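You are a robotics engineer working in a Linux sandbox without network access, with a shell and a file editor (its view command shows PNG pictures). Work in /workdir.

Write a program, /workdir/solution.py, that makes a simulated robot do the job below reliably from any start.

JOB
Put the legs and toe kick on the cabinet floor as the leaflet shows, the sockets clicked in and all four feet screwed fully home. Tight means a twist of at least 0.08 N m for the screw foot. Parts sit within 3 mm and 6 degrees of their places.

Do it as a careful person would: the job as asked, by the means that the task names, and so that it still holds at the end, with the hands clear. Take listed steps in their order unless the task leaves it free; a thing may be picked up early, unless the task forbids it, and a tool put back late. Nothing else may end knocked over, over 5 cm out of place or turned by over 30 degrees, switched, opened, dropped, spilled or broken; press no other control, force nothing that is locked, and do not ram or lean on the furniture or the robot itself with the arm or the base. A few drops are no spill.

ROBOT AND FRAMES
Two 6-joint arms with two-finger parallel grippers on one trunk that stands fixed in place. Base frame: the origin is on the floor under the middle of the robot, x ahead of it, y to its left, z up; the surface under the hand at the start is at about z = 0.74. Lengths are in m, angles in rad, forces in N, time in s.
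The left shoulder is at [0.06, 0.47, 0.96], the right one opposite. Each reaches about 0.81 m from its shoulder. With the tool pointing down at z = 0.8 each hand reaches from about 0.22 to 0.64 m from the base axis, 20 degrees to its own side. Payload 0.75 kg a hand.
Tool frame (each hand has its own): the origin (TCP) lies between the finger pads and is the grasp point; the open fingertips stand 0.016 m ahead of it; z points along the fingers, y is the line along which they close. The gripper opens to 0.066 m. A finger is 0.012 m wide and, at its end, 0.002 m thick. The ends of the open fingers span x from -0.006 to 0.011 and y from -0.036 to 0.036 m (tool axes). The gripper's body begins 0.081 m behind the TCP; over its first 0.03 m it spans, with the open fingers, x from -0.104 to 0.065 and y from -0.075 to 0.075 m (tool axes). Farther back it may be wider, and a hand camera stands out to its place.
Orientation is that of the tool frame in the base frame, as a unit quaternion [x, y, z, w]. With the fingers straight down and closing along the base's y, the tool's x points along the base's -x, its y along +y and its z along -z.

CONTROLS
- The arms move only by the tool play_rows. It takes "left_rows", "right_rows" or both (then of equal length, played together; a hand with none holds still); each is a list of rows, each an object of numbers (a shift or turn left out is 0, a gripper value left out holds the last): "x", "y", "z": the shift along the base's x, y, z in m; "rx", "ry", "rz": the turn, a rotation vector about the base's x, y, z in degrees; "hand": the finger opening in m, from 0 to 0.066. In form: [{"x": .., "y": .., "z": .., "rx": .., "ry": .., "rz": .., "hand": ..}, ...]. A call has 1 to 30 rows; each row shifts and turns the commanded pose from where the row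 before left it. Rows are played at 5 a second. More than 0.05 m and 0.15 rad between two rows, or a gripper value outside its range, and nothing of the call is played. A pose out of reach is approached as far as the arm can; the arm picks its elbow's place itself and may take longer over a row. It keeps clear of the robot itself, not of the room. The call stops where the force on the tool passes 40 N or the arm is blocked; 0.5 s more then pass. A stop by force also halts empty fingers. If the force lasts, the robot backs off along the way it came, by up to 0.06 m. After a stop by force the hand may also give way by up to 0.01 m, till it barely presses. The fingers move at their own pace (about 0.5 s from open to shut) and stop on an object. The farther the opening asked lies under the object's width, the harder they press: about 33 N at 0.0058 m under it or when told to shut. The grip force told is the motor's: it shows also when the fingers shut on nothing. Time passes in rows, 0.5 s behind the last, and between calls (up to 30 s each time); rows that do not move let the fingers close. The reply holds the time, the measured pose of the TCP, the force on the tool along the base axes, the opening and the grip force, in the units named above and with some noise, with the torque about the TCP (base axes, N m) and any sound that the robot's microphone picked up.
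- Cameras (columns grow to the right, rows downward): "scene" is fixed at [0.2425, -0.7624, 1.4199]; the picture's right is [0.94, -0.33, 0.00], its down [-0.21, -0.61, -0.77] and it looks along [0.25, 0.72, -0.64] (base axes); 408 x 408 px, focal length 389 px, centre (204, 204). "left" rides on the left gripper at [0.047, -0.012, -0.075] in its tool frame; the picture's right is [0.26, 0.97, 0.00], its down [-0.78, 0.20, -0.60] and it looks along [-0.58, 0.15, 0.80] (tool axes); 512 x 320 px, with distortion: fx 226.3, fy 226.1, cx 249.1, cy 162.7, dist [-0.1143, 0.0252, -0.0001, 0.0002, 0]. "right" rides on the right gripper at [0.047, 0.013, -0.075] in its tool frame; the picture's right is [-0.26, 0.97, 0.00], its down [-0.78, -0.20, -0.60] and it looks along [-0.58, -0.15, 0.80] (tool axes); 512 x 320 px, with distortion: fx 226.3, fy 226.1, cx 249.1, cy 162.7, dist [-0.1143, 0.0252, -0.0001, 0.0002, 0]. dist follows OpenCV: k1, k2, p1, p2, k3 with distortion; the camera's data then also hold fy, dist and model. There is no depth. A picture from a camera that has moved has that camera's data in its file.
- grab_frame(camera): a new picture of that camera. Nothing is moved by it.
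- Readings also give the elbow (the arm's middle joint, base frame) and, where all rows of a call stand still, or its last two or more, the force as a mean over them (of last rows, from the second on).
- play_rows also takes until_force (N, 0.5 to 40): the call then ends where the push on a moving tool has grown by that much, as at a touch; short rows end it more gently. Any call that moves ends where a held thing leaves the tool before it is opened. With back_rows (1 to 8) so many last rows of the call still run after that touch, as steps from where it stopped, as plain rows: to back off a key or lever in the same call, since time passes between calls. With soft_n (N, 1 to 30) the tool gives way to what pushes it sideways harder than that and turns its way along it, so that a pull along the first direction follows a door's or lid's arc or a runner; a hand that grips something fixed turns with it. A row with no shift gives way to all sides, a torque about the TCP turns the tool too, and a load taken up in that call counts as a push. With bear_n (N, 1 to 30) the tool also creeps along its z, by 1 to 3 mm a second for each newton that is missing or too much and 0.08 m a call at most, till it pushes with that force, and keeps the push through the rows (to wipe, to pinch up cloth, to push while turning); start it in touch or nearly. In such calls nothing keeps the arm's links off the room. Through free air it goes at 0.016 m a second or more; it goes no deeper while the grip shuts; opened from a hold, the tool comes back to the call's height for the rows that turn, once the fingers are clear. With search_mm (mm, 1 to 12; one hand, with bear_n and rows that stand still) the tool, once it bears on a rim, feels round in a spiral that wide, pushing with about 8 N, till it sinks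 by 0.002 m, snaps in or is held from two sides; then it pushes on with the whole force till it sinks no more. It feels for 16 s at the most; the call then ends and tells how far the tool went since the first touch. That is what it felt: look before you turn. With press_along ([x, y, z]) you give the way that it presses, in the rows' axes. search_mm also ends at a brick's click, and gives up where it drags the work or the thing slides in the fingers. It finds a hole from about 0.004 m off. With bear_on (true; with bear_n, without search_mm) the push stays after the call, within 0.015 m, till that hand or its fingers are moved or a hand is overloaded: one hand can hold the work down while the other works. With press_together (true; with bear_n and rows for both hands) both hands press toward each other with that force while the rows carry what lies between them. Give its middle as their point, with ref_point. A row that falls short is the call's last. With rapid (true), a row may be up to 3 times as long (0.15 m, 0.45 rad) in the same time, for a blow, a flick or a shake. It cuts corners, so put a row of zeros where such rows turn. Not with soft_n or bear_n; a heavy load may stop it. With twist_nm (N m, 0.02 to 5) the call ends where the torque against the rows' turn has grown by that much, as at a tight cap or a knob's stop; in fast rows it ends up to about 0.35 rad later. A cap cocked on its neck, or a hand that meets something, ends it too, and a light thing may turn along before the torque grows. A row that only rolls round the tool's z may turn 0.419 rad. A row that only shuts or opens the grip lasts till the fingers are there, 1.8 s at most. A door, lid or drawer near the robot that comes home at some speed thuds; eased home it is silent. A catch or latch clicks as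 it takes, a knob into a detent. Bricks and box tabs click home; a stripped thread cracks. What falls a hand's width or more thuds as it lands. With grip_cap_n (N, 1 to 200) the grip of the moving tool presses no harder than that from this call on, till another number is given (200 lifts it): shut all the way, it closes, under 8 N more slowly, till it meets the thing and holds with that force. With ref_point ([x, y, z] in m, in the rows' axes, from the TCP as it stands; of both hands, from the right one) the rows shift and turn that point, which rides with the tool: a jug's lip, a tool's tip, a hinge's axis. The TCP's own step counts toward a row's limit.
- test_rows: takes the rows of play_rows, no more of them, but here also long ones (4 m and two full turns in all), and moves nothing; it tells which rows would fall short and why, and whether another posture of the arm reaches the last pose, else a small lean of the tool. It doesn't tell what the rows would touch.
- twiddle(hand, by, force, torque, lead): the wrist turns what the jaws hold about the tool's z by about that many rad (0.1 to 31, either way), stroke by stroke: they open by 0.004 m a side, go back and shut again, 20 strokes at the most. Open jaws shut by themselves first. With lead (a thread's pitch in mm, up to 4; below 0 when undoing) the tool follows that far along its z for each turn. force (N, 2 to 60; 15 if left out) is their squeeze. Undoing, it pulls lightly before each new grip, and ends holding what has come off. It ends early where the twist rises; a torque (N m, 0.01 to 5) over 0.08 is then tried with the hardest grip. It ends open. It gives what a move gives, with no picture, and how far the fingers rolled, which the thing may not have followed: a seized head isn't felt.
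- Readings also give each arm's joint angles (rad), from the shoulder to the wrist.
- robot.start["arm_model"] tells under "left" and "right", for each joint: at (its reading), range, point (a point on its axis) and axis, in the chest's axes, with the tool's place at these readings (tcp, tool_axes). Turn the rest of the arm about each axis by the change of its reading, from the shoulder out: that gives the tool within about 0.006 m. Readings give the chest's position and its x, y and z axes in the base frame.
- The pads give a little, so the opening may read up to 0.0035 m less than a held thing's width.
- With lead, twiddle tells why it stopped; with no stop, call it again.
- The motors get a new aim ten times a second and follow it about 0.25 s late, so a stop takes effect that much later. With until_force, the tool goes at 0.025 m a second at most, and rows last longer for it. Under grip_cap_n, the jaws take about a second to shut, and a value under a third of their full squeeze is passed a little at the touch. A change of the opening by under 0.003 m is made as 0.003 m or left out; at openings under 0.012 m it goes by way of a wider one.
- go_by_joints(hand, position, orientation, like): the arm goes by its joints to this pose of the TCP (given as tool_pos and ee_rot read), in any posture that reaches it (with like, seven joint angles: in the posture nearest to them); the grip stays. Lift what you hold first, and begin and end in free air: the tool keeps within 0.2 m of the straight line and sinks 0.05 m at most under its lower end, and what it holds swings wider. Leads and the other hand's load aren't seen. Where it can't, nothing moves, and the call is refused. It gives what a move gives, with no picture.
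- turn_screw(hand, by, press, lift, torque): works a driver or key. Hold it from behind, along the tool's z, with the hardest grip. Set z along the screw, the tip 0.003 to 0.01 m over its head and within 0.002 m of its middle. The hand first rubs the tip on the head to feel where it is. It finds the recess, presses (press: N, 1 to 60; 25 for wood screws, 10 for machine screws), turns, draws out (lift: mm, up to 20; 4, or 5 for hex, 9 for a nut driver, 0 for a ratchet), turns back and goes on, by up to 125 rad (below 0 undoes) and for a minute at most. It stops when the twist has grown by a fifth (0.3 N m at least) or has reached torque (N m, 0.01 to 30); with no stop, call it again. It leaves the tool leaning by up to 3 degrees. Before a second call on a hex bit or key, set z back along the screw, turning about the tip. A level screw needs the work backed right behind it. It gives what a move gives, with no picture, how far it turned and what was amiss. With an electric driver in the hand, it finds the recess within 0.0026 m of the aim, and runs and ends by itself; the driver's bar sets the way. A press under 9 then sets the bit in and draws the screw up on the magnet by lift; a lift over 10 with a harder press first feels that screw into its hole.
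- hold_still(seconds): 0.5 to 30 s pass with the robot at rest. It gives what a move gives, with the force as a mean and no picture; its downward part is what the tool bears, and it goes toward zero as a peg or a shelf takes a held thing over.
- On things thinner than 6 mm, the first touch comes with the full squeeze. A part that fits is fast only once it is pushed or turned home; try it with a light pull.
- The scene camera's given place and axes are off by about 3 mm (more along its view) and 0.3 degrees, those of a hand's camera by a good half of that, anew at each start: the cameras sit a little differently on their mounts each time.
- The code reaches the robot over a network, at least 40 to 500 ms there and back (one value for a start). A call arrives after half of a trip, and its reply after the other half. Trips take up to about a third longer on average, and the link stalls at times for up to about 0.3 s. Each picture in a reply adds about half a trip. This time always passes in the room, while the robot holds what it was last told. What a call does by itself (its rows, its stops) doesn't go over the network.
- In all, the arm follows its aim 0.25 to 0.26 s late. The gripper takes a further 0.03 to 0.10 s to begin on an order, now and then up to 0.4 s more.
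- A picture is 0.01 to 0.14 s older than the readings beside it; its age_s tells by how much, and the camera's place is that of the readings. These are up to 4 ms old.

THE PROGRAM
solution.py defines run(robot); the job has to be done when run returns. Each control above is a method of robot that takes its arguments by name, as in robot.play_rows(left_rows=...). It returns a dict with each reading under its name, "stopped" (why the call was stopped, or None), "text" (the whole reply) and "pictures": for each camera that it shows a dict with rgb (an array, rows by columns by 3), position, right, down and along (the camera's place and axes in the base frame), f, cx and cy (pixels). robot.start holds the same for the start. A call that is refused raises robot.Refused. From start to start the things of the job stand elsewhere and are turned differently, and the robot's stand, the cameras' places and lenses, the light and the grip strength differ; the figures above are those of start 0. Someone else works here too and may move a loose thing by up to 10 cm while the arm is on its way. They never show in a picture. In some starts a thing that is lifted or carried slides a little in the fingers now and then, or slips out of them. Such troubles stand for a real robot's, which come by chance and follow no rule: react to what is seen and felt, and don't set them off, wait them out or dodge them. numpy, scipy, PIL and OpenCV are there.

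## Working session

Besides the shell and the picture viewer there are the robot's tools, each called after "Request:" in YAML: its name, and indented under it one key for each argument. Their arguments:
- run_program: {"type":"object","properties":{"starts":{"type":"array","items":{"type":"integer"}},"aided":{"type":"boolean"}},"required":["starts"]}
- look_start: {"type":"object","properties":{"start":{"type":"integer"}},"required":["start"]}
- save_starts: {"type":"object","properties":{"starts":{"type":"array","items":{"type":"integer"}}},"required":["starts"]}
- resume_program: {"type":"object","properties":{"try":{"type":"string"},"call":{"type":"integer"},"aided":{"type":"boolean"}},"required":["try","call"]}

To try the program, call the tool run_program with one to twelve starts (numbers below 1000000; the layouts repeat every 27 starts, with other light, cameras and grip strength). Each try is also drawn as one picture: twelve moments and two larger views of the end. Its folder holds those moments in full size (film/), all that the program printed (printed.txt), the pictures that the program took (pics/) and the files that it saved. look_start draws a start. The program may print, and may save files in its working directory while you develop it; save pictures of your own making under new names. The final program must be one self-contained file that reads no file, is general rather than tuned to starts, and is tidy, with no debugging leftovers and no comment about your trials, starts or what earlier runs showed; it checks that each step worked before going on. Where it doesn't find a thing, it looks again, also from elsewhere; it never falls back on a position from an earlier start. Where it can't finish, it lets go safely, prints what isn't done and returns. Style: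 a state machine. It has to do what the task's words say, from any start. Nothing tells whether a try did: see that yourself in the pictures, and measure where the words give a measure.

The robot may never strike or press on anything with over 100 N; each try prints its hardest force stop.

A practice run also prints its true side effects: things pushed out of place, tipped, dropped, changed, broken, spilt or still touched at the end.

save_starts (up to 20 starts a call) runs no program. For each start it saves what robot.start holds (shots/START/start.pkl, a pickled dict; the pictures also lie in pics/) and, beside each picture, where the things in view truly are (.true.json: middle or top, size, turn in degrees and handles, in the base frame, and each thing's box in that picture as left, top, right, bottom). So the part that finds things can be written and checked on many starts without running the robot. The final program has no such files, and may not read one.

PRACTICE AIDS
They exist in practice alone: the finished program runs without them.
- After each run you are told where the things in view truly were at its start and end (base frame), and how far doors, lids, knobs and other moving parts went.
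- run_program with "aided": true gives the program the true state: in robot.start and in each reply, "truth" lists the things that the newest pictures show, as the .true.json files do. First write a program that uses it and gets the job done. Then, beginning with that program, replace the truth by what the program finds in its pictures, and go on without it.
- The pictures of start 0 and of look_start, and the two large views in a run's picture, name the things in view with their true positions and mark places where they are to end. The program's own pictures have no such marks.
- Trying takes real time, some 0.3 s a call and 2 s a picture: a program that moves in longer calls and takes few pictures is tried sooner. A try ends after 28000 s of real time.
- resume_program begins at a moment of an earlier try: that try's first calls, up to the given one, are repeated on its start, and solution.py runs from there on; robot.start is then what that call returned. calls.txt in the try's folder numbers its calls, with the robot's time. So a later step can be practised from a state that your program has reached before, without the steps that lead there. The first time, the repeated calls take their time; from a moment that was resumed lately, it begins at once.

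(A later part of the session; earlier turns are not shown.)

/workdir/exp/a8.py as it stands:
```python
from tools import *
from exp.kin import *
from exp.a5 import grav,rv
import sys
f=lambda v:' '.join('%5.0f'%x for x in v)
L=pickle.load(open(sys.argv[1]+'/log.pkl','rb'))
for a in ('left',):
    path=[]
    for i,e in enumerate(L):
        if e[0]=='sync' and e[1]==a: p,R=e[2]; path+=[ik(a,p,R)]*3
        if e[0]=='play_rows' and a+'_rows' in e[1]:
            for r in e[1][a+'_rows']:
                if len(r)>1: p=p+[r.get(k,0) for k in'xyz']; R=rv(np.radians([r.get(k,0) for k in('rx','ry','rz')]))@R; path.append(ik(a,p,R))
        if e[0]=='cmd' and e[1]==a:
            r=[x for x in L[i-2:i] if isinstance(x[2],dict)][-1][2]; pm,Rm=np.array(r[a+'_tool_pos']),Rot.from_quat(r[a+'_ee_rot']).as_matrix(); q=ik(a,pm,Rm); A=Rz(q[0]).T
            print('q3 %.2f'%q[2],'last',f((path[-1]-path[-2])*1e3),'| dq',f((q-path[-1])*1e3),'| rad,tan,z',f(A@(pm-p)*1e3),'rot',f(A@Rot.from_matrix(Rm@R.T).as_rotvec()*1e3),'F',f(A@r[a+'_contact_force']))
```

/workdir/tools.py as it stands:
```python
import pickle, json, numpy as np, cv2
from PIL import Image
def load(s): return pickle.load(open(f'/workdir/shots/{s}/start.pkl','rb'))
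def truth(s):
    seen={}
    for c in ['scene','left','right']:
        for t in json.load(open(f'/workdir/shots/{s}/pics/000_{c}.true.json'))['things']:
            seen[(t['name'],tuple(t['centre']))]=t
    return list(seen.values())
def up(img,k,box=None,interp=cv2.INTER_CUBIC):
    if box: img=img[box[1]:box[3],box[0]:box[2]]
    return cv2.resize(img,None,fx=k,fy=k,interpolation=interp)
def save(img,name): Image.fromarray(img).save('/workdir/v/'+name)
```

```bash
cd /workdir; python3 exp/a8.py $(ls -d runs/* | tail -1)
```

```text
q3 2.15 last    47    79   -16   -81  -140   204 | dq     1     8     2    -4     8     6 | rad,tan,z    -3     0    -5 rot    -0    19    -2 F   -10    -2     3
q3 2.23 last   -32   -21    14     5     2  -145 | dq    -0    32    -2     8     4   -11 | rad,tan,z    -1     1   -12 rot     1    34     5 F    15     1    -4
q3 2.66 last   -80  -105    60    35    36  -198 | dq    -2    14    -0    13     1   -13 | rad,tan,z    -1     1    -3 rot     5    15     3 F    14     3    -3
q3 1.66 last   -20    65   -93    23    64    80 | dq     3     7     8     1    -6    -1 | rad,tan,z    -2     1    -5 rot     1     8     4 F   -16    -0    -1
q3 1.35 last   -52    38   -99     0    60   -67 | dq     3     1    19     1    -8     3 | rad,tan,z    -3     2    -6 rot     1    12    -1 F   -19     1    -3
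q3 0.85 last    -2    30   -58     0    28   117 | dq     4     8     9     1    -3    -1 | rad,tan,z    -1     2    -7 rot     1    14     5 F   -27    -0    -6
q3 2.06 last    13   -35    50     0   -16  -103 | dq    -5    35    -7     2     5     3 | rad,tan,z    -0    -1   -10 rot     2    34    -9 F    14    -1    -1
q3 1.31 last    24    72  -125     0    53   -88 | dq     0     6     4    -0     6    11 | rad,tan,z    -3     0    -4 rot    -1    17   -11 F    -2    -1     2
q3 1.29 last    66    35   -32    -0    -3    10 | dq    -3     5     8    -1     9    -3 | rad,tan,z    -4    -1    -5 rot    -1    22     0 F   -17    -1    -0
q3 1.18 last   -67    55  -103    10    24   -16 | dq     3     5    17    -1    -8     3 | rad,tan,z    -3     1    -8 rot    -1    14    -0 F   -22     0    -4
q3 1.18 last     0     0     0     0     0     0 | dq     2     6    12    -0    -2     0 | rad,tan,z    -2     1    -7 rot    -0    16     2 F   -22     1    -4
q3 1.62 last    56     1    52   -39  -101   171 | dq    -3    44     2     3     5    -7 | rad,tan,z    -5    -1   -25 rot    -0    51     2 F    14    -0    -5
q3 1.22 last    64    60  -112    18   108    -7 | dq    -4     4    19     2   -10    -1 | rad,tan,z    -3    -2    -8 rot     2    13    -3 F   -20    -0    -2
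q3 1.00 last    33    40   -64    -0    25   136 | dq    -2    12     6    -1     3    -3 | rad,tan,z    -3    -1    -8 rot    -1    20     2 F   -18     0    -1
q3 0.96 last   -60    39   -63    39   -42   -99 | dq     5    10     9    -7     8     6 | rad,tan,z    -4     2   -10 rot    -4    26     0 F   -23     1     0
q3 2.47 last    22   -57    66   -21   -14   156 | dq    -2    28     3    -9    -2     6 | rad,tan,z    -2    -1   -10 rot    -4    28    -2 F    14    -2    -4
q3 1.67 last    -0    35   -58    -0    23  -117 | dq    -1     5    14    -1    -3     6 | rad,tan,z    -4    -1    -7 rot     2    16    -6 F   -15     0    -1
q3 1.06 last   -14    37   -70    -0    39   104 | dq     0     2    28     7   -14    -2 | rad,tan,z    -4     1   -11 rot     5    17     1 F   -24     1    -2
q3 1.01 last    41    19   -26   -10    66   -57 | dq    -2     6    13     5    -6     2 | rad,tan,z    -3    -0    -7 rot     5    14    -5 F   -15     0     1
q3 1.70 last   -13   -31    40     0    -9  -127 | dq     5    38     5     0     2     4 | rad,tan,z    -4     2   -17 rot     0    45     1 F    16     1    -3
q3 1.40 last   -24    24   -38    -0    14    93 | dq     2     1    24    -0   -13    -6 | rad,tan,z    -4     1    -8 rot    -0    12     8 F   -18     0    -1
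q3 1.39 last     0     0     0     0     0     0 | dq     2     1    16     0    -8    -2 | rad,tan,z    -3     1    -5 rot     0    10     4 F   -19     0    -2
q3 1.50 last    41    26   -46     0    19   -77 | dq    -2     2    11     1     1     3 | rad,tan,z    -3    -1    -4 rot     1    14    -6 F   -18    -1    -3
q3 1.48 last   -17    18   -19   -26   -33   109 | dq     3     7     2     1    16    -4 | rad,tan,z    -3     2    -6 rot    -1    25     7 F   -12     0     1
q3 2.19 last   -53   -14    25    23    12    45 | dq     2    33    -4     0     4    -4 | rad,tan,z    -1     1   -10 rot    -1    33     5 F    14     1    -5
q3 2.12 last    22    21   -27    28     2  -119 | dq    -7     4    14    13    -1   -16 | rad,tan,z    -5    -2    -6 rot     2    17    -1 F   -12     0     2
q3 2.43 last    48   -67    47    24    57   123 | dq    -5    18     4     2    -6    -9 | rad,tan,z    -1    -1    -6 rot    -1    16     4 F    14    -2    -4
q3 2.12 last    -0    11   -13   -19     8  -109 | dq    -0     2     9     2    -2     1 | rad,tan,z    -3     0    -3 rot     2     9    -2 F   -12    -1    -3
q3 1.32 last    -4    34   -58     0    24   114 | dq     4     5    11    -2    -3     0 | rad,tan,z    -2     2    -5 rot    -1    12     4 F   -18     1    -2
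q3 1.79 last   -57   -85   138    -0   -53  -133 | dq    -2    40     2     3    -3    -3 | rad,tan,z    -2    -0   -16 rot     3    40    -1 F    17     2    -2
q3 1.96 last   -48   -16     4     0    12    70 | dq    -2    27     2     4     5    -9 | rad,tan,z    -2     0    -9 rot     4    34     6 F     6     1    -4
q3 2.44 last    20    22   -11    51   -16  -142 | dq    -4     5    11   -13     1    15 | rad,tan,z    -5    -2    -6 rot    -3    18    -9 F   -12    -1     2
q3 2.44 last     0     0     0     0     0     0 | dq     2     6     9   -18     2    21 | rad,tan,z    -4    -0    -5 rot    -4    18    -5 F    -7    -2    -4
q3 1.44 last   -28   109  -184     1   152    50 | dq     4     2    17     2    -6    -4 | rad,tan,z    -3     2    -6 rot     2    13     7 F   -17     1    -2
q3 1.96 last   -58     1     3     0    -4    56 | dq     3    34     2     3     4    -8 | rad,tan,z    -3     2   -12 rot     2    40    10 F    15     1    -2
q3 1.38 last    -8    46   -79    -0    34  -119 | dq     3     1    19     2   -10     3 | rad,tan,z    -3     2    -6 rot     2    11    -0 F   -18     1    -3
q3 1.44 last    75    43   -71     0    28    55 | dq    -4    -0    13     1     2    -6 | rad,tan,z    -4    -2    -3 rot     1    15     2 F   -18    -1    -2
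q3 2.02 last   -22   -28    50    -0   -22  -131 | dq     2    37    -7     1     8    -5 | rad,tan,z    -1     1   -11 rot     1    39     6 F    15     1    -2
q3 1.56 last     4    30   -53     0    23   122 | dq    -6     6    10     2    -2    -7 | rad,tan,z    -3    -2    -5 rot     2    13     0 F   -16    -1    -3
q3 1.38 last   -34    29   -48    -0    19    82 | dq     2    -2    16     1    -5    -8 | rad,tan,z    -3     1    -4 rot     1    10     9 F   -19     1    -4
q3 1.78 last    -4   -15    75   -15  -164    60 | dq    -0    44    -5     6     9   -10 | rad,tan,z    -2     0   -21 rot     1    48     5 F    16     0    -3
q3 1.01 last    49   103  -188    12   122   -18 | dq    -5     9     9    -1    -1    -2 | rad,tan,z    -2    -3    -8 rot    -1    16    -2 F   -25    -0    -2
q3 0.91 last    64    25   -59    11    76    36 | dq    -8    24   -22     2    14    -8 | rad,tan,z     1    -4    -6 rot     2    16     0 F   -26    -0    -4
q3 0.93 last     0     0     0     0     0     0 | dq    -4    23    -3     2     6    -3 | rad,tan,z    -1    -2   -11 rot     2    26    -1 F    13    -1     4
q3 1.73 last   -15   -85   161     0   -76    10 | dq     1    39    -1     2     0    -6 | rad,tan,z    -2     1   -16 rot     2    39     7 F    19     0    -2
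q3 1.43 last   -71    53   -94     0    41  -181 | dq     7     4     9    -1     2     7 | rad,tan,z    -3     3    -5 rot    -1    15    -0 F   -18    -0    -2
q3 2.61 last   220   -40    31  -140   -49   249 | dq   -15    18    -5    15    12   -21 | rad,tan,z    -1    -2    -4 rot     4    25    -3 F    13    -1     1
q3 1.76 last   -45   128  -170   -42    97    50 | dq     1    -0    13     2    -4    -4 | rad,tan,z    -3     1    -3 rot     2     9     4 F   -15     1    -2
q3 2.65 last   236   -81    60  -182   -65   386 | dq    -7    13     1     6     7   -11 | rad,tan,z    -2    -1    -4 rot     0    22    -1 F    14    -3     1
q3 2.15 last   -30    61   -60   -48    -5   -95 | dq     5    -3    14     5     1     2 | rad,tan,z    -5     2    -3 rot     4    12     0 F   -12     1     2
q3 2.47 last    58   -32     7    -8    29   -54 | dq    -5    16     5     4    -6    -0 | rad,tan,z    -1    -0    -5 rot     4    14    -6 F    13    -3    -2
q3 1.56 last     1    35   -50    -0    14   118 | dq    -1     1     6    -0     8     1 | rad,tan,z    -4    -1    -3 rot    -0    16    -2 F   -16    -1    -2
q3 1.23 last   -10    11   -23   -17    24  -116 | dq     3     6     1     7     8     2 | rad,tan,z    -2     3    -4 rot     7    16    -1 F   -20     0    -4
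q3 1.41 last    26   -14    32    -0   -18   124 | dq    -2    44    -7     1    14   -10 | rad,tan,z    -4    -1   -19 rot     1    52     8 F    21    -1    -2
q3 1.41 last     0     0     0     0     0     0 | dq    -3    45    -2     3     7   -11 | rad,tan,z    -4    -1   -21 rot     3    50     8 F    20    -1    -1
```

```bash
cd /workdir && ls && ls exp runs && cat exp/base0.py exp/kin.py exp/cam.py tools.py
```

```text
exp
pics
runs
shots
solution.py
start0
tools.py
v
exp:
a1.py
a2.py
a3.py
a4.py
a5.py
a6.py
a7.py
a8.py
base0.py
cal.pkl
cam.py
e1.py
e2.py
e3.py
e4.py
ff.py
kin.py
masks.pkl
th.pkl
views.py

runs:
003_start2
004_start0
005_start0
005_start7
005_start9
006_start0
007_start0
import numpy as np, pickle, time, os
from scipy.spatial.transform import Rotation as Rot
LOG=[]
R0=np.diag([-1.,1,-1])
def rz(a): return Rot.from_euler('z',a,degrees=True).as_matrix()
def ry(a): return Rot.from_euler('y',a,degrees=True).as_matrix()
def rx(a): return Rot.from_euler('x',a,degrees=True).as_matrix()
class H:
    def __init__(s,robot):
        s.r=robot; s.last=robot.start
        s.cmd={h:(np.array(s.last[h+'_tool_pos']),Rot.from_quat(s.last[h+'_ee_rot']).as_matrix()) for h in('left','right')}
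        LOG.append(('start',{},robot.start))
    def call(s,name,show=False,**k):
        t=time.time(); r=getattr(s.r,name)(**k); LOG.append((name,k,r))
        if 'left_tool_pos' in r: s.last=r
        if show: print('>>',name,round(time.time()-t,2),list(r['pictures']) if 'pictures' in r else None,'\n',r['text'])
        return r
    def go(s,h,p,R,hand=None,step=0.03,still=0,show=False,**kw):
        p0,Q0=s.cmd[h]; p=np.array(p,float); rv=Rot.from_matrix(R@Q0.T).as_rotvec()
        n=int(max(1,np.ceil(np.linalg.norm(p-p0)/step),np.ceil(np.linalg.norm(rv)/0.12)))
        d=(p-p0)/n; w=np.degrees(rv/n)
        row=dict(x=d[0],y=d[1],z=d[2],rx=w[0],ry=w[1],rz=w[2]); row={k:float(v) for k,v in row.items()}
        if hand is not None: row['hand']=hand
        rows=[row]*n+[{'x':0.}]*still
        for i in range(0,len(rows),30): r=s.call('play_rows',show=show,**{h+'_rows':rows[i:i+30]},**kw)
        s.cmd[h]=(p,R)
        e=np.array(r[h+'_tool_pos'])-p; er=Rot.from_matrix(Rot.from_quat(r[h+'_ee_rot']).as_matrix()@R.T).as_rotvec(degrees=True)
        if show: print(h,'go',p.round(3),'err mm',(e*1e3).round(1),er.round(1),'F',r[h+'_contact_force'],'t',r['clock'],r['stopped'])
        return r
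    def snap(s,c,show=False): return s.call('grab_frame',show=show,camera=c)
def dump(): pickle.dump(LOG,open('log.pkl','wb'))
import numpy as np
from scipy.spatial.transform import Rotation as Rot
SH={'left':np.array([0.06,0.47,0.96]),'right':np.array([0.06,-0.47,0.96])}
UP=np.array([0.05955,0,0.3]); L1=float(np.hypot(0.05955,0.3)); PHI=float(np.arctan2(0.05955,0.3)); L2=0.3; L3=0.1997
def Rz(a): c,s=np.cos(a),np.sin(a); return np.array([[c,-s,0],[s,c,0],[0,0,1.]])
def Ry(a): c,s=np.cos(a),np.sin(a); return np.array([[c,0,s],[0,1,0],[-s,0,c]])
def Rx(a): c,s=np.cos(a),np.sin(a); return np.array([[1,0,0],[0,c,-s],[0,s,c]])
def chain(h,q):
    A=Rz(q[0]); B=A@Ry(q[1]); C=B@Ry(q[2]); D=C@Rz(q[3]); E=D@Ry(q[4]); F=E@Rz(q[5])
    s=SH[h]; e=s+B@UP; w=e+L2*C[:,2]; p=w+L3*F[:,2]
    return p,F,np.array([s,s,e,w,w,w]),np.array([[0,0,1.],A[:,1],A[:,1],C[:,2],D[:,1],F[:,2]])
def fk(h,q): return chain(h,q)[:2]
def jac(h,q):
    p,R,P,A=chain(h,q); return np.vstack([np.cross(A,p-P).T,A.T])
def ik(h,p,R,dmax=0.6058):
    w=p-L3*R[:,2]-SH[h]; r=np.hypot(w[0],w[1]); d=np.hypot(r,w[2])
    if d>dmax or d<0.1: return None
    e=np.arccos(np.clip((d*d-L1*L1-L2*L2)/(2*L1*L2),-1,1))
    a1=np.arctan2(r,w[2])-np.arctan2(L2*np.sin(e),L1+L2*np.cos(e))
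    q1=np.arctan2(w[1],w[0]); M=(Rz(q1)@Ry(a1+e)).T@R
    return np.array([q1,a1-PHI,e+PHI,np.arctan2(M[1,2],M[0,2]),np.arccos(np.clip(M[2,2],-1,1)),np.arctan2(M[2,1],-M[2,0])])
import numpy as np, cv2
class Cam:
    def __init__(s,pic,R=None,t=None):
        s.f=pic['f']; s.fy=pic.get('fy',s.f); s.c=np.array([pic['cx'],pic['cy']])-0.5
        d=pic.get('dist'); s.k=np.zeros(5) if d is None else np.array(d,float)
        s.R=np.array([pic['right'],pic['down'],pic['along']]).T if R is None else R
        u,_,v=np.linalg.svd(s.R); s.R=u@v
        s.t=np.array(pic['position']) if t is None else t; s.rgb=pic['rgb']
    def pix(s,C):
        z=np.maximum(C[...,2],1e-3); x=C[...,0]/z; y=C[...,1]/z; r2=x*x+y*y
        g=1+s.k[0]*r2+s.k[1]*r2*r2
        return np.stack([(x*g+2*s.k[2]*x*y+s.k[3]*(r2+2*x*x))*s.f+s.c[0],(y*g+s.k[2]*(r2+2*y*y)+2*s.k[3]*x*y)*s.fy+s.c[1]],-1)
    def proj(s,P): return s.pix((np.asarray(P)-s.t)@s.R)
    def rays(s,uv):
        d=(np.asarray(uv,float)-s.c)/[s.f,s.fy]; x=d.copy()
        for _ in range(12):
            r2=(x*x).sum(-1,keepdims=True); x=d/(1+s.k[0]*r2+s.k[1]*r2*r2)
        return np.concatenate([x,np.ones_like(x[...,:1])],-1)
    def on(s,uv,z):
        d=s.rays(uv)@s.R.T; return s.t+d*((z-s.t[2])/d[...,2:])
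import pickle, json, numpy as np, cv2
from PIL import Image
def load(s): return pickle.load(open(f'/workdir/shots/{s}/start.pkl','rb'))
def truth(s):
    seen={}
    for c in ['scene','left','right']:
        for t in json.load(open(f'/workdir/shots/{s}/pics/000_{c}.true.json'))['things']:
            seen[(t['name'],tuple(t['centre']))]=t
    return list(seen.values())
def up(img,k,box=None,interp=cv2.INTER_CUBIC):
    if box: img=img[box[1]:box[3],box[0]:box[2]]
    return cv2.resize(img,None,fx=k,fy=k,interpolation=interp)
def save(img,name): Image.fromarray(img).save('/workdir/v/'+name)
```

```bash
cd /workdir && cat exp/ff.py exp/a5.py exp/views.py exp/e4.py
```

```text
from tools import *
from exp.cam import *
from exp.kin import *
from scipy.ndimage import map_coordinates
def finger_masks():
    M={}
    for a in('left','right'):
        ims=[]
        for s in range(40):
            g=load(s)['pictures'][a]['rgb'].astype(float).max(2); ims.append(g/np.percentile(g,60))
        m=(np.percentile(ims,75,axis=0)<0.72).astype(np.uint8); M[a]=cv2.dilate(m,np.ones((11,11)))
    return M
HOLES=np.array([[-.11,-.05],[.11,-.05],[-.11,.08],[.11,.08]])
def floor_pts(rh=0.0145,hx=.152,hy=.12,H=HOLES):
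    P=[];N=[];K=[]
    for sg in(-1,1):
        for x in np.arange(-.146,.147,.004): P.append([x,sg*hy,0]);N.append([0,sg,0]);K.append(4+(sg>0))
        for y in np.arange(-.114,.115,.004): P.append([sg*hx,y,0]);N.append([sg,0,0]);K.append(6+(sg>0))
    for i,h in enumerate(H):
        for a in np.arange(32)*np.pi/16: u=np.array([np.cos(a),np.sin(a),0]);P.append(np.r_[h,0]+rh*u);N.append(-u);K.append(i)
    return np.array(P),np.array(N,float),np.array(K)
def fit(cam,mask,P,N,ranges=(30,24,16,10,6,3,3,2)):
    img=cam.rgb.astype(np.float32); g=cv2.GaussianBlur(img[...,0],(0,0),0.8); w=cv2.GaussianBlur(img[...,0]-img[...,2],(0,0),1.5)
    wood=(w>0.5*np.percentile(w,97))&(g>0.7*np.percentile(g,97)); wood=cv2.morphologyEx(wood.astype(np.uint8),cv2.MORPH_CLOSE,np.ones((5,5))).astype(np.float32)
    wood=cv2.GaussianBlur(wood,(0,0),1)
    for rg in ranges:
        C=(P-cam.t)@cam.R; uv=cam.pix(C); T=np.cross([0,0,1],N); d=cam.proj(P+T*1e-4)-uv; n=np.c_[d[:,1],-d[:,0]]; n/=np.linalg.norm(n,axis=1)[:,None]+1e-12
        n*=np.sign(((cam.proj(P+N*1e-4)-uv)*n).sum(1))[:,None]
        ts=np.arange(-rg-1,rg+1.1,.5); S=uv[:,None]+ts[None,:,None]*n[:,None]
        smp=lambda im,c: map_coordinates(im,[S[...,1],S[...,0]],order=1,cval=c)
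        pr=smp(wood if rg>5 else g,0); bad=smp(mask.astype(np.float32),1)>0
        G=pr[:,:-2]-pr[:,2:]; G[bad[:,:-2]|bad[:,2:]]=0
        k=np.clip(np.argmax(G*np.exp(-.5*(ts[1:-1]/rg)**2),1),1,G.shape[1]-2); i=np.arange(len(P)); a,b,c=G[i,k-1],G[i,k],G[i,k+1]
        off=ts[1:-1][k]+.25*(a-c)/np.minimum(a-2*b+c,-1e-6); ok=(b>(0.15 if rg>5 else 6))&(C[:,2]>.03)&(b>=a)&(b>=c)&(a>0)&(c>0)&((C[:,:2]**2).sum(1)<3*C[:,2]**2)
        if ok.sum()<30: return None
        E=uv+off[:,None]*n
        for it in range(4):
            C=(P-cam.t)@cam.R; u0=cam.pix(C); r=((E-u0)*n).sum(1); J=[]
            for j in range(6):
                e=np.eye(3)[j%3]*1e-5; Q=(P-cam.t-e) if j<3 else (P-cam.t)-np.cross(e,P-cam.t)
                J.append(((cam.pix(Q@cam.R)-u0)*n).sum(1)/1e-5)
            J=np.array(J).T; sc=max(.3,rg/4 if rg>3 else 0); W=ok/(1+(r/sc)**2)/sc**2
            A=J.T@(J*W[:,None]); x=np.linalg.solve(A+np.diag([1/.004**2]*3+[1/.05**2]*3)*(1 if rg>5 else .01),J.T@(W*r))
            cam.t=cam.t+x[:3]; cam.R=Rot.from_rotvec(x[3:]).as_matrix()@cam.R
    return dict(A=A,r=r,ok=ok,E=E,n=n,P=P)
if __name__=='__main__':
    import sys
    M=finger_masks(); pickle.dump(M,open('exp/masks.pkl','wb')); out={}; ims=[]
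    for s in(0,7,9):
        L=pickle.load(open(f'runs/005_start{s}/log.pkl','rb')); f=[t for t in L[0][2]['truth'] if t['name']=='cabinet floor'][0]
        P,N,K=floor_pts(); Rf=Rz(np.radians(f['yaw'])); P=P@Rf.T+[*f['centre'][:2],.758]; N=N@Rf.T; out[s]=[]
        for i,e in enumerate(L):
            if e[0]!='cmd': continue
            a=e[1]; pic=L[i+2][2]['pictures'][a]; r=L[i+1][2]; c0=Cam(pic); c=Cam(pic); res=fit(c,M[a],P,N)
            if res is None: continue
            good=res['ok']&(np.abs(res['r'])<1)
            p=np.array(r[a+'_tool_pos']); dR=c.R@c0.R.T; pt=c.t+dR@(p-c0.t); sd=np.sqrt(np.diag(np.linalg.inv(res['A'])))
            out[s].append(dict(a=a,pic=pic,r=r,cam=c,res=res,K=K,cmd=e[2],q=ik(a,p,Rot.from_quat(r[a+'_ee_rot']).as_matrix()),dp=pt-p,dr=Rot.from_matrix(dR).as_rotvec(),frac=good.sum()/res['ok'].sum(),ng=good.sum(),sd=sd))
            o=out[s][-1]
            if s==0:
                if len(ims)%3==0 or 1: print(s,a,np.round(o['q'],1),'dp',np.round(o['dp']*1e3,1),'dr',np.round(np.degrees(o['dr']),2),good.sum(),round(o['frac'],2),np.round(res['r'][good].std(),2))
                im=pic['rgb'].copy()
                for u in c.proj(P): cv2.circle(im,tuple(np.round(u).astype(int).tolist()),1,(255,0,0),-1) if np.abs(u).max()<1e4 else 0
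                ims.append(im)
    pickle.dump(out,open('exp/cal.pkl','wb'))
    save(np.vstack([np.hstack(ims[i*18:i*18+3]) for i in range(4)]),'a.png')
from tools import *
from exp.kin import *
from exp.cam import *
from scipy.optimize import least_squares
np.set_printoptions(precision=2,suppress=True,linewidth=190)
D=pickle.load(open('exp/cal.pkl','rb'))
def grav(q):
    a1=q[1]+PHI;a2=q[1]+q[2]; x1=L1*np.sin(a1);x2=L2*np.sin(a2)
    x3=np.cos(q[4])*np.sin(a2)+np.sin(q[4])*np.cos(q[3])*np.cos(a2)
    return np.array([0,(2.05*x1+1.27*x2+.054*x3),(1.27*x2+.054*x3),-np.sin(q[3])*np.sin(q[4])*np.sin(a2)*.054,.054*(np.cos(q[4])*np.cos(q[3])*np.sin(a2)+np.sin(q[4])*np.cos(a2)),0])
rv=lambda v: Rot.from_rotvec(v).as_matrix()
def true(a,q,th):
    g=grav(q); q=q+th[:6]+np.r_[0,th[6]*(g[1]-.6),th[7]*(g[2]-.35),th[8]*g[3]/.054,th[9]*g[4]/.054,0]
    p,R,P,A=chain(a,q); p=p+th[10]*(P[2]-P[0])/L1+th[11]*(P[3]-P[2])/L2
    B=rv([th[12],th[13],0]); return SH[a]+th[14:17]+B@(p-SH[a]),B@R
SD=np.r_[[.02]*3,[.05]*3,.02,.02,.01,.01,.003,.003,.006,.006,[.006]*3,[.002]*3,[.005]*3]
if __name__=='__main__':
  out={}
  for s in D:
    for a in('left','right'):
        O=[o for o in D[s] if o['a']==a and o['frac']>.9]
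        for o in O:
            c0=Cam(o['pic']); p,R=fk(a,o['q']); o['mt']=R.T@(c0.t-p); o['mR']=R.T@c0.R
            g=o['res']['ok']&(np.abs(o['res']['r'])<.8); o['g']=g
        mt=np.mean([o['mt'] for o in O],0); mR=Rot.from_matrix([o['mR'] for o in O]).mean().as_matrix()
        for o in O: # exact reading from the camera's place
            c0=Cam(o['pic']); R=c0.R@mR.T; o['q']=ik(a,c0.t-R@mt,R)
        def cam(o,th):
            p,R=true(a,o['q'],th); return p+R@(mt+th[17:20]),R@rv(th[20:23])@mR
        def f(x,det=False):
            rs=[]
            for o in O:
                t,R=cam(o,x); g=o['g']; e=o['res']; c=o['cam']; K=o['K'][g]
                u=(c.pix((e['P'][g]-t)@R)-c.c)*(1+x[24])+c.c
                r=((e['E'][g]-u)*e['n'][g]).sum(1)-x[23]; rs.append(r)
            return rs if det else np.r_[np.hstack(rs)/1.0,x[:23]/SD,x[23]/.3,x[24]/.005]
        x=least_squares(f,np.zeros(25),x_scale=np.r_[SD,.3,.005]).x; rs=f(x,True); K=np.hstack([o['K'][o['g']] for o in O]); r=np.hstack(rs)
        d=np.array([np.r_[(o['cam'].t-cam(o,x)[0])*1e3,np.degrees(Rot.from_matrix(o['cam'].R@cam(o,x)[1].T).as_rotvec())] for o in O])
        print(s,a,'px',r.std().round(2),'by edge',np.array([r[K==k].mean() for k in range(8)]),'dev',d.std(0)); print('    ',np.round(x[:23]*1e3,1),x[23].round(2),x[24].round(4),mt*1e3)
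        out[s,a]=(x,mt,mR)
  pickle.dump(out,open('exp/th.pkl','wb'))
from tools import *
from exp.kin import *
from exp.cam import *
from exp.a5 import true,rv
TH=pickle.load(open('exp/th.pkl','rb')); M=pickle.load(open('exp/masks.pkl','rb'))
def views(run,s):
    L=pickle.load(open(run+'/log.pkl','rb')); V=[]
    for e in L:
        if e[0]=='grab_frame' and e[1]['camera']!='scene':
            a=e[1]['camera']; pic=e[2]['pictures'][a]; x,mt,mR=TH[s,a]; c0=Cam(pic); R=c0.R@mR.T; q=ik(a,c0.t-R@mt,R)
            if q is None: continue
            p,R=true(a,q,x); c=Cam(pic,R@rv(x[20:23])@mR,p+R@(mt+x[17:20])); c.a=a; c.mask=M[a]; V.append(c)
    return V,L[0][2]['truth']
def run(robot):
    h=H(robot); rng=np.random.default_rng(1)
    def path_ok(a,p,R):
        p0,Q0=h.cmd[a]; rv=Rot.from_matrix(R@Q0.T).as_rotvec(); ql=None
        for t in np.linspace(0,1,30):
            q=ik(a,p0+t*(p-p0),Rot.from_rotvec(t*rv).as_matrix()@Q0,0.598)
            if q is None or abs(q[5])>2.9 or abs(q[3])>1.7 or not .35<q[4]<2.1: return False
            if ql is not None and np.abs(q-ql).max()>1: return False
            ql=q
        return True
    def gbj(a,p,R,show=False):
        h.call('go_by_joints',show,hand=a,position=[float(x) for x in p],orientation=Rot.from_matrix(R).as_quat().tolist()); h.cmd[a]=(np.array(p),R); LOG.append(('sync',a,(np.array(p),R)))
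    try:
        gbj('right',[0.3,-0.4,1.0],R0,True); gbj('left',[0.3,0.4,1.0],R0)
        for d in (.595,.6,.602,.604,.605,.607):
            print(d,robot.test_rows(left_rows=[{'x':0.06+d-0.3,'y':.07,'z':0.7603-1.0}])['text'])
        for a,o,sg in(('left','right',1),('right','left',-1)):
            n=0
            while n<50:
                p=np.array([rng.uniform(.27,.68),sg*rng.uniform(-.05,.50),rng.uniform(.89,.96)])
                az=np.degrees(np.arctan2(p[1]-.47*sg,p[0]-.06)); tilt=rng.choice([0,0,0,15,30]); yaw=az+rng.uniform(-100,100)
                R=rz(az)@ry(-tilt)@rz(-az)@rz(yaw)@R0
                if not path_ok(a,p,R): continue
                h.go(a,p,R,step=0.04,still=2); LOG.append(('cmd',a,(p,R))); n+=1
                if n%10==0: gbj(a,p,R); LOG.append(('cmd',a,(p,R)))
            gbj(a,[.3,.4*sg,1.0],R0)
    finally: dump()
```

View /workdir/start0/pics/000_scene.png

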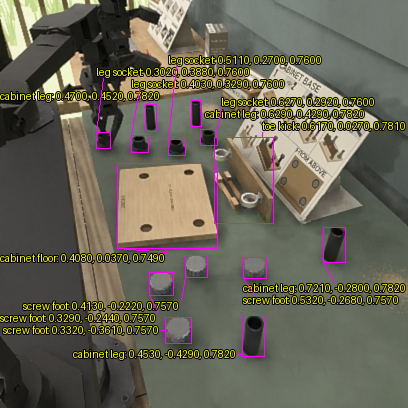

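```bash
cd /workdir && python -c "
from tools import *
for s in range(27):
    T=truth(s); g=lambda n:[t for t in T if t['name']==n]
    f=g('cabinet floor')[0]; k=g('toe kick')
    fmt=lambda L:' '.join('%.2f,%.2f'%tuple(t['centre'][:2]) for t in L)
    print(s,'F %.3f,%.3f,%.0f'%(*f['centre'][:2],f['yaw']),'K',' '.join('%.3f,%.3f,%.0f'%(*t['centre'][:2],t['yaw']) for t in k),'| S',fmt(g('leg socket')),'| L',fmt(g('cabinet leg')),'| Ft',fmt(g('screw foot')))
print(truth(0)[:3]); print([t for t in truth(0) if t['name'] in('screw foot','toe kick')][:2])
"; ls v | head -50; ls runs/004_start0 runs/004_start0/pics | head -40
```

```text
0 F 0.408,0.037,-101 K 0.617,0.027,88 | S 0.40,0.33 0.63,0.29 0.30,0.39 0.51,0.27 | L 0.63,0.43 0.47,0.45 0.72,-0.28 0.45,-0.43 | Ft 0.53,-0.27 0.33,-0.36 0.41,-0.22 0.33,-0.24
1 F 0.411,0.032,-94 K 0.621,0.020,-90 | S 0.35,0.32 0.40,0.45 0.55,0.24 0.68,0.31 | L 0.43,0.32 0.70,0.19 0.36,-0.23 0.61,-0.19 | Ft 0.38,-0.36 0.46,-0.22 0.30,-0.31 0.54,-0.23
2 F 0.465,-0.060,-93 K 0.671,-0.130,-90 | S 0.55,0.34 0.36,0.18 0.41,0.31 0.48,0.21 | L 0.64,0.16 0.70,0.17 0.64,-0.37 0.58,-0.43 | Ft 0.46,-0.45 0.48,-0.30 0.67,-0.52 0.40,-0.28
3 F 0.399,0.023,-89 K 0.621,0.020,-90 | S 0.33,0.28 0.38,0.38 0.52,0.24 0.47,0.45 | L 0.51,0.34 0.62,0.40 0.47,-0.27 0.34,-0.30 | Ft 0.34,-0.21 0.55,-0.35 0.47,-0.20 0.47,-0.35
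4 F 0.411,-0.057,4 K 0.629,-0.038,92 | S 0.62,0.18 0.37,0.32 0.59,0.42 0.34,0.23 | L 0.47,0.18 0.48,0.24 0.34,-0.25 0.69,-0.35 | Ft 0.46,-0.29 0.28,-0.38 0.59,-0.44 0.39,-0.42
5 F 0.417,-0.014,-86 K 0.621,0.020,-90 | S 0.62,0.29 0.41,0.40 0.58,0.45 0.46,0.22 | L 0.42,0.31 0.54,0.27 0.45,-0.25 0.54,-0.22 | Ft 0.64,-0.26 0.62,-0.34 0.36,-0.32 0.35,-0.24
6 F 0.410,-0.066,-89 K 0.621,-0.080,-90 | S 0.59,0.23 0.58,0.32 0.46,0.19 0.35,0.28 | L 0.59,0.11 0.66,0.17 0.30,-0.39 0.38,-0.33 | Ft 0.65,-0.37 0.53,-0.29 0.38,-0.52 0.52,-0.37
7 F 0.421,-0.152,-87 K 0.621,-0.130,-90 | S 0.32,0.10 0.62,0.23 0.37,0.23 0.28,0.23 | L 0.51,0.06 0.42,0.08 0.62,-0.41 0.40,-0.42 | Ft 0.33,-0.38 0.64,-0.34 0.56,-0.38 0.51,-0.52
8 F 0.462,0.031,-90 K 0.662,0.107,98 | S 0.39,0.25 0.50,0.45 0.48,0.26 0.40,0.41 | L 0.62,0.37 0.56,0.28 0.49,-0.17 0.62,-0.25 | Ft 0.42,-0.18 0.47,-0.28 0.36,-0.28 0.58,-0.42
9 F 0.425,-0.055,-88 K 0.621,-0.080,-90 | S 0.41,0.28 0.31,0.25 0.62,0.19 0.51,0.34 | L 0.49,0.17 0.41,0.15 0.59,-0.30 0.43,-0.43 | Ft 0.56,-0.41 0.34,-0.44 0.46,-0.29 0.34,-0.28
10 F 0.470,0.070,-90 K 0.671,0.070,-90 | S 0.39,0.47 0.36,0.35 0.58,0.42 0.64,0.29 | L 0.43,0.35 0.47,0.28 0.63,-0.12 0.42,-0.11 | Ft 0.44,-0.20 0.48,-0.39 0.41,-0.31 0.56,-0.27
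11 F 0.416,-0.050,-87 K 0.621,-0.080,-90 | S 0.47,0.36 0.31,0.30 0.55,0.23 0.66,0.13 | L 0.69,-0.15 0.45,0.23 0.55,-0.29 0.45,-0.31 | Ft 0.56,-0.47 0.31,-0.36 0.43,-0.52 0.42,-0.39
12 F 0.402,0.027,-91 K 0.587,-0.008,-90 | S 0.33,0.27 0.66,0.31 0.39,0.42 0.56,0.32 | L 0.47,0.37 0.49,0.23 0.63,0.21 0.62,-0.31 | Ft 0.43,-0.21 0.53,-0.40 0.34,-0.32 0.53,-0.27
13 F 0.423,0.090,-84 K 0.621,0.070,-90 | S 0.38,0.35 0.58,0.35 0.51,0.48 0.39,0.53 | L 0.38,0.42 0.65,0.32 0.42,-0.16 0.51,-0.18 | Ft 0.34,-0.15 0.40,-0.25 0.56,-0.26 0.32,-0.22
14 F 0.416,-0.041,-93 K 0.621,-0.030,-90 | S 0.67,0.34 0.38,0.39 0.58,0.19 0.38,0.27 | L 0.67,0.26 0.50,0.41 0.57,-0.32 0.57,-0.24 | Ft 0.31,-0.34 0.46,-0.27 0.44,-0.37 0.66,-0.33
15 F 0.470,-0.055,-101 K 0.671,-0.080,-90 | S 0.34,0.27 0.51,0.25 0.62,0.20 0.67,0.28 | L 0.48,0.18 0.43,0.39 0.49,-0.40 0.53,-0.34 | Ft 0.39,-0.30 0.62,-0.37 0.40,-0.39 0.70,-0.33
16 F 0.426,-0.073,-89 K 0.621,-0.080,-90 | S 0.30,0.16 0.45,0.29 0.39,0.19 0.60,0.20 | L 0.48,0.21 0.49,0.13 0.74,-0.33 0.44,-0.30 | Ft 0.32,-0.34 0.32,-0.52 0.42,-0.39 0.55,-0.40
17 F 0.485,-0.049,-91 K 0.716,-0.093,-83 | S 0.72,0.29 0.61,0.38 0.56,0.21 0.49,0.41 | L 0.46,0.16 0.40,0.17 0.36,-0.46 0.57,-0.34 | Ft 0.35,-0.33 0.49,-0.29 0.55,-0.47 0.67,-0.45
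18 F 0.421,-0.095,-96 K 0.662,0.181,-107 | S 0.33,0.12 0.32,0.25 0.43,0.19 0.42,0.34 | L 0.51,0.14 0.54,0.30 0.60,-0.24 0.50,-0.46 | Ft 0.61,-0.41 0.35,-0.41 0.34,-0.33 0.60,-0.32
19 F 0.391,-0.079,-90 K 0.621,-0.080,-90 | S 0.32,0.22 0.36,0.39 0.51,0.14 0.46,0.28 | L 0.60,0.20 0.38,0.12 0.30,-0.30 0.34,-0.41 | Ft 0.47,-0.33 0.39,-0.29 0.54,-0.45 0.56,-0.31
20 F 0.420,-0.080,-90 K 0.621,-0.080,-90 | S 0.35,0.15 0.36,0.28 0.50,0.15 0.65,0.20 | L 0.54,0.22 0.60,-0.29 0.32,-0.31 | Ft 0.40,-0.36 0.31,-0.51 0.41,-0.29 0.53,-0.32
21 F 0.344,-0.004,-87 K 0.611,-0.042,93 | S 0.30,0.42 0.29,0.22 0.40,0.39 0.53,0.19 | L 0.45,0.19 0.50,0.28 0.31,-0.36 0.36,-0.22 | Ft 0.46,-0.21 0.41,-0.30 0.65,-0.25 0.43,-0.41
22 F 0.413,-0.048,-94 K 0.621,-0.080,-90 | S 0.54,0.32 0.35,0.34 0.45,0.31 0.52,0.22 | L 0.45,0.24 0.30,0.20 0.45,-0.52 0.50,-0.26 | Ft 0.45,-0.33 0.38,-0.41 0.60,-0.30 0.31,-0.25
23 F 0.399,-0.019,-94 K 0.621,0.020,-90 | S 0.62,0.37 0.32,0.36 0.52,0.23 0.52,0.44 | L 0.51,0.33 0.64,0.30 0.66,-0.28 0.56,-0.29 | Ft 0.36,-0.30 0.51,-0.38 0.60,-0.18 0.49,-0.25
24 F 0.413,-0.007,-86 K 0.621,-0.030,-90 | S 0.55,0.37 0.36,0.22 0.37,0.42 0.32,0.33 | L 0.53,0.29 0.69,0.04 0.49,-0.34 0.58,-0.35 | Ft 0.34,-0.36 0.56,-0.23 0.46,-0.45 0.43,-0.23
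25 F 0.412,-0.080,-2 K 0.621,-0.030,-90 | S 0.57,0.22 0.40,0.39 0.36,0.27 0.39,0.11 | L 0.66,0.27 0.46,0.27 0.61,-0.23 0.57,-0.43 | Ft 0.32,-0.30 0.31,-0.40 0.50,-0.30 0.58,-0.32
26 F 0.406,-0.077,-92 K 0.639,0.010,87 | S 0.46,0.18 0.37,0.30 0.72,0.24 0.54,0.30 | L 0.31,0.14 0.37,0.17 0.61,-0.28 0.54,-0.37 | Ft 0.40,-0.54 0.41,-0.40 0.49,-0.30 0.34,-0.29
[{'name': 'cabinet floor', 'centre': [0.408, 0.037, 0.749], 'size': [0.304, 0.24, 0.018], 'yaw': -101.0, 'tilt': 0, 'foot_top_z': [0.74, 0.758], 'box': [247, 23, 458, 164]}, {'name': 'cabinet leg', 'centre': [0.629, 0.429, 0.782], 'size': [0.032, 0.032, 0.085], 'yaw': -72.0, 'tilt': 0, 'foot_top_z': [0.74, 0.825]}, {'name': 'cabinet leg', 'centre': [0.47, 0.452, 0.782], 'size': [0.032, 0.032, 0.085], 'yaw': -34.0, 'tilt': 0, 'foot_top_z': [0.74, 0.825]}]
[{'name': 'toe kick', 'centre': [0.617, 0.027, 0.781], 'size': [0.304, 0.064, 0.082], 'yaw': 88.0, 'tilt': 0, 'foot_top_z': [0.74, 0.822], 'box': [265, 192, 381, 234]}, {'name': 'screw foot', 'centre': [0.532, -0.268, 0.757], 'size': [0.048, 0.048, 0.034], 'yaw': -169.0, 'tilt': 0, 'foot_top_z': [0.74, 0.774], 'box': [182, 176, 205, 197]}]
a.png
b.png
c.png
g0.png
g1.png
g2.png
runs/004_start0:
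calls.txt
film
film.png
log.pkl
pics
printed.txt
solution.py

runs/004_start0/pics:
000_left.json
000_left.png
000_right.json
000_right.png
000_scene.json
000_scene.png
003_left.json
003_left.png
009_left.json
009_left.png
011_left.json
011_left.png
014_left.json
014_left.png
018_left.json
018_left.png
020_left.json
020_left.png
023_left.json
023_left.png
025_left.json
025_left.png
028_left.json
028_left.png
030_left.json
030_left.png
033_left.json
033_left.png
035_left.json
035_left.png
```

```bash
cd /workdir && python -c "
from tools import *
import glob
fs=sorted(glob.glob('runs/004_start0/pics/*.png')); print(len(fs),[f.split('/')[-1][:-4] for f in fs])
ims=[np.array(Image.open(f).convert('RGB')) for f in fs if 'scene' not in f][2:]
ims=ims[:18]
while len(ims)%3: ims.append(ims[0]*0)
save(np.vstack([np.hstack(ims[i:i+3]) for i in range(0,len(ims),3)]),'a.png')
"
```

```text
25 ['000_left', '000_right', '000_scene', '003_left', '009_left', '011_left', '014_left', '018_left', '020_left', '023_left', '025_left', '028_left', '030_left', '033_left', '035_left', '038_left', '040_right', '043_right', '045_right', '048_right', '050_right', '052_right', '055_right', '057_right', '058_scene']
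```

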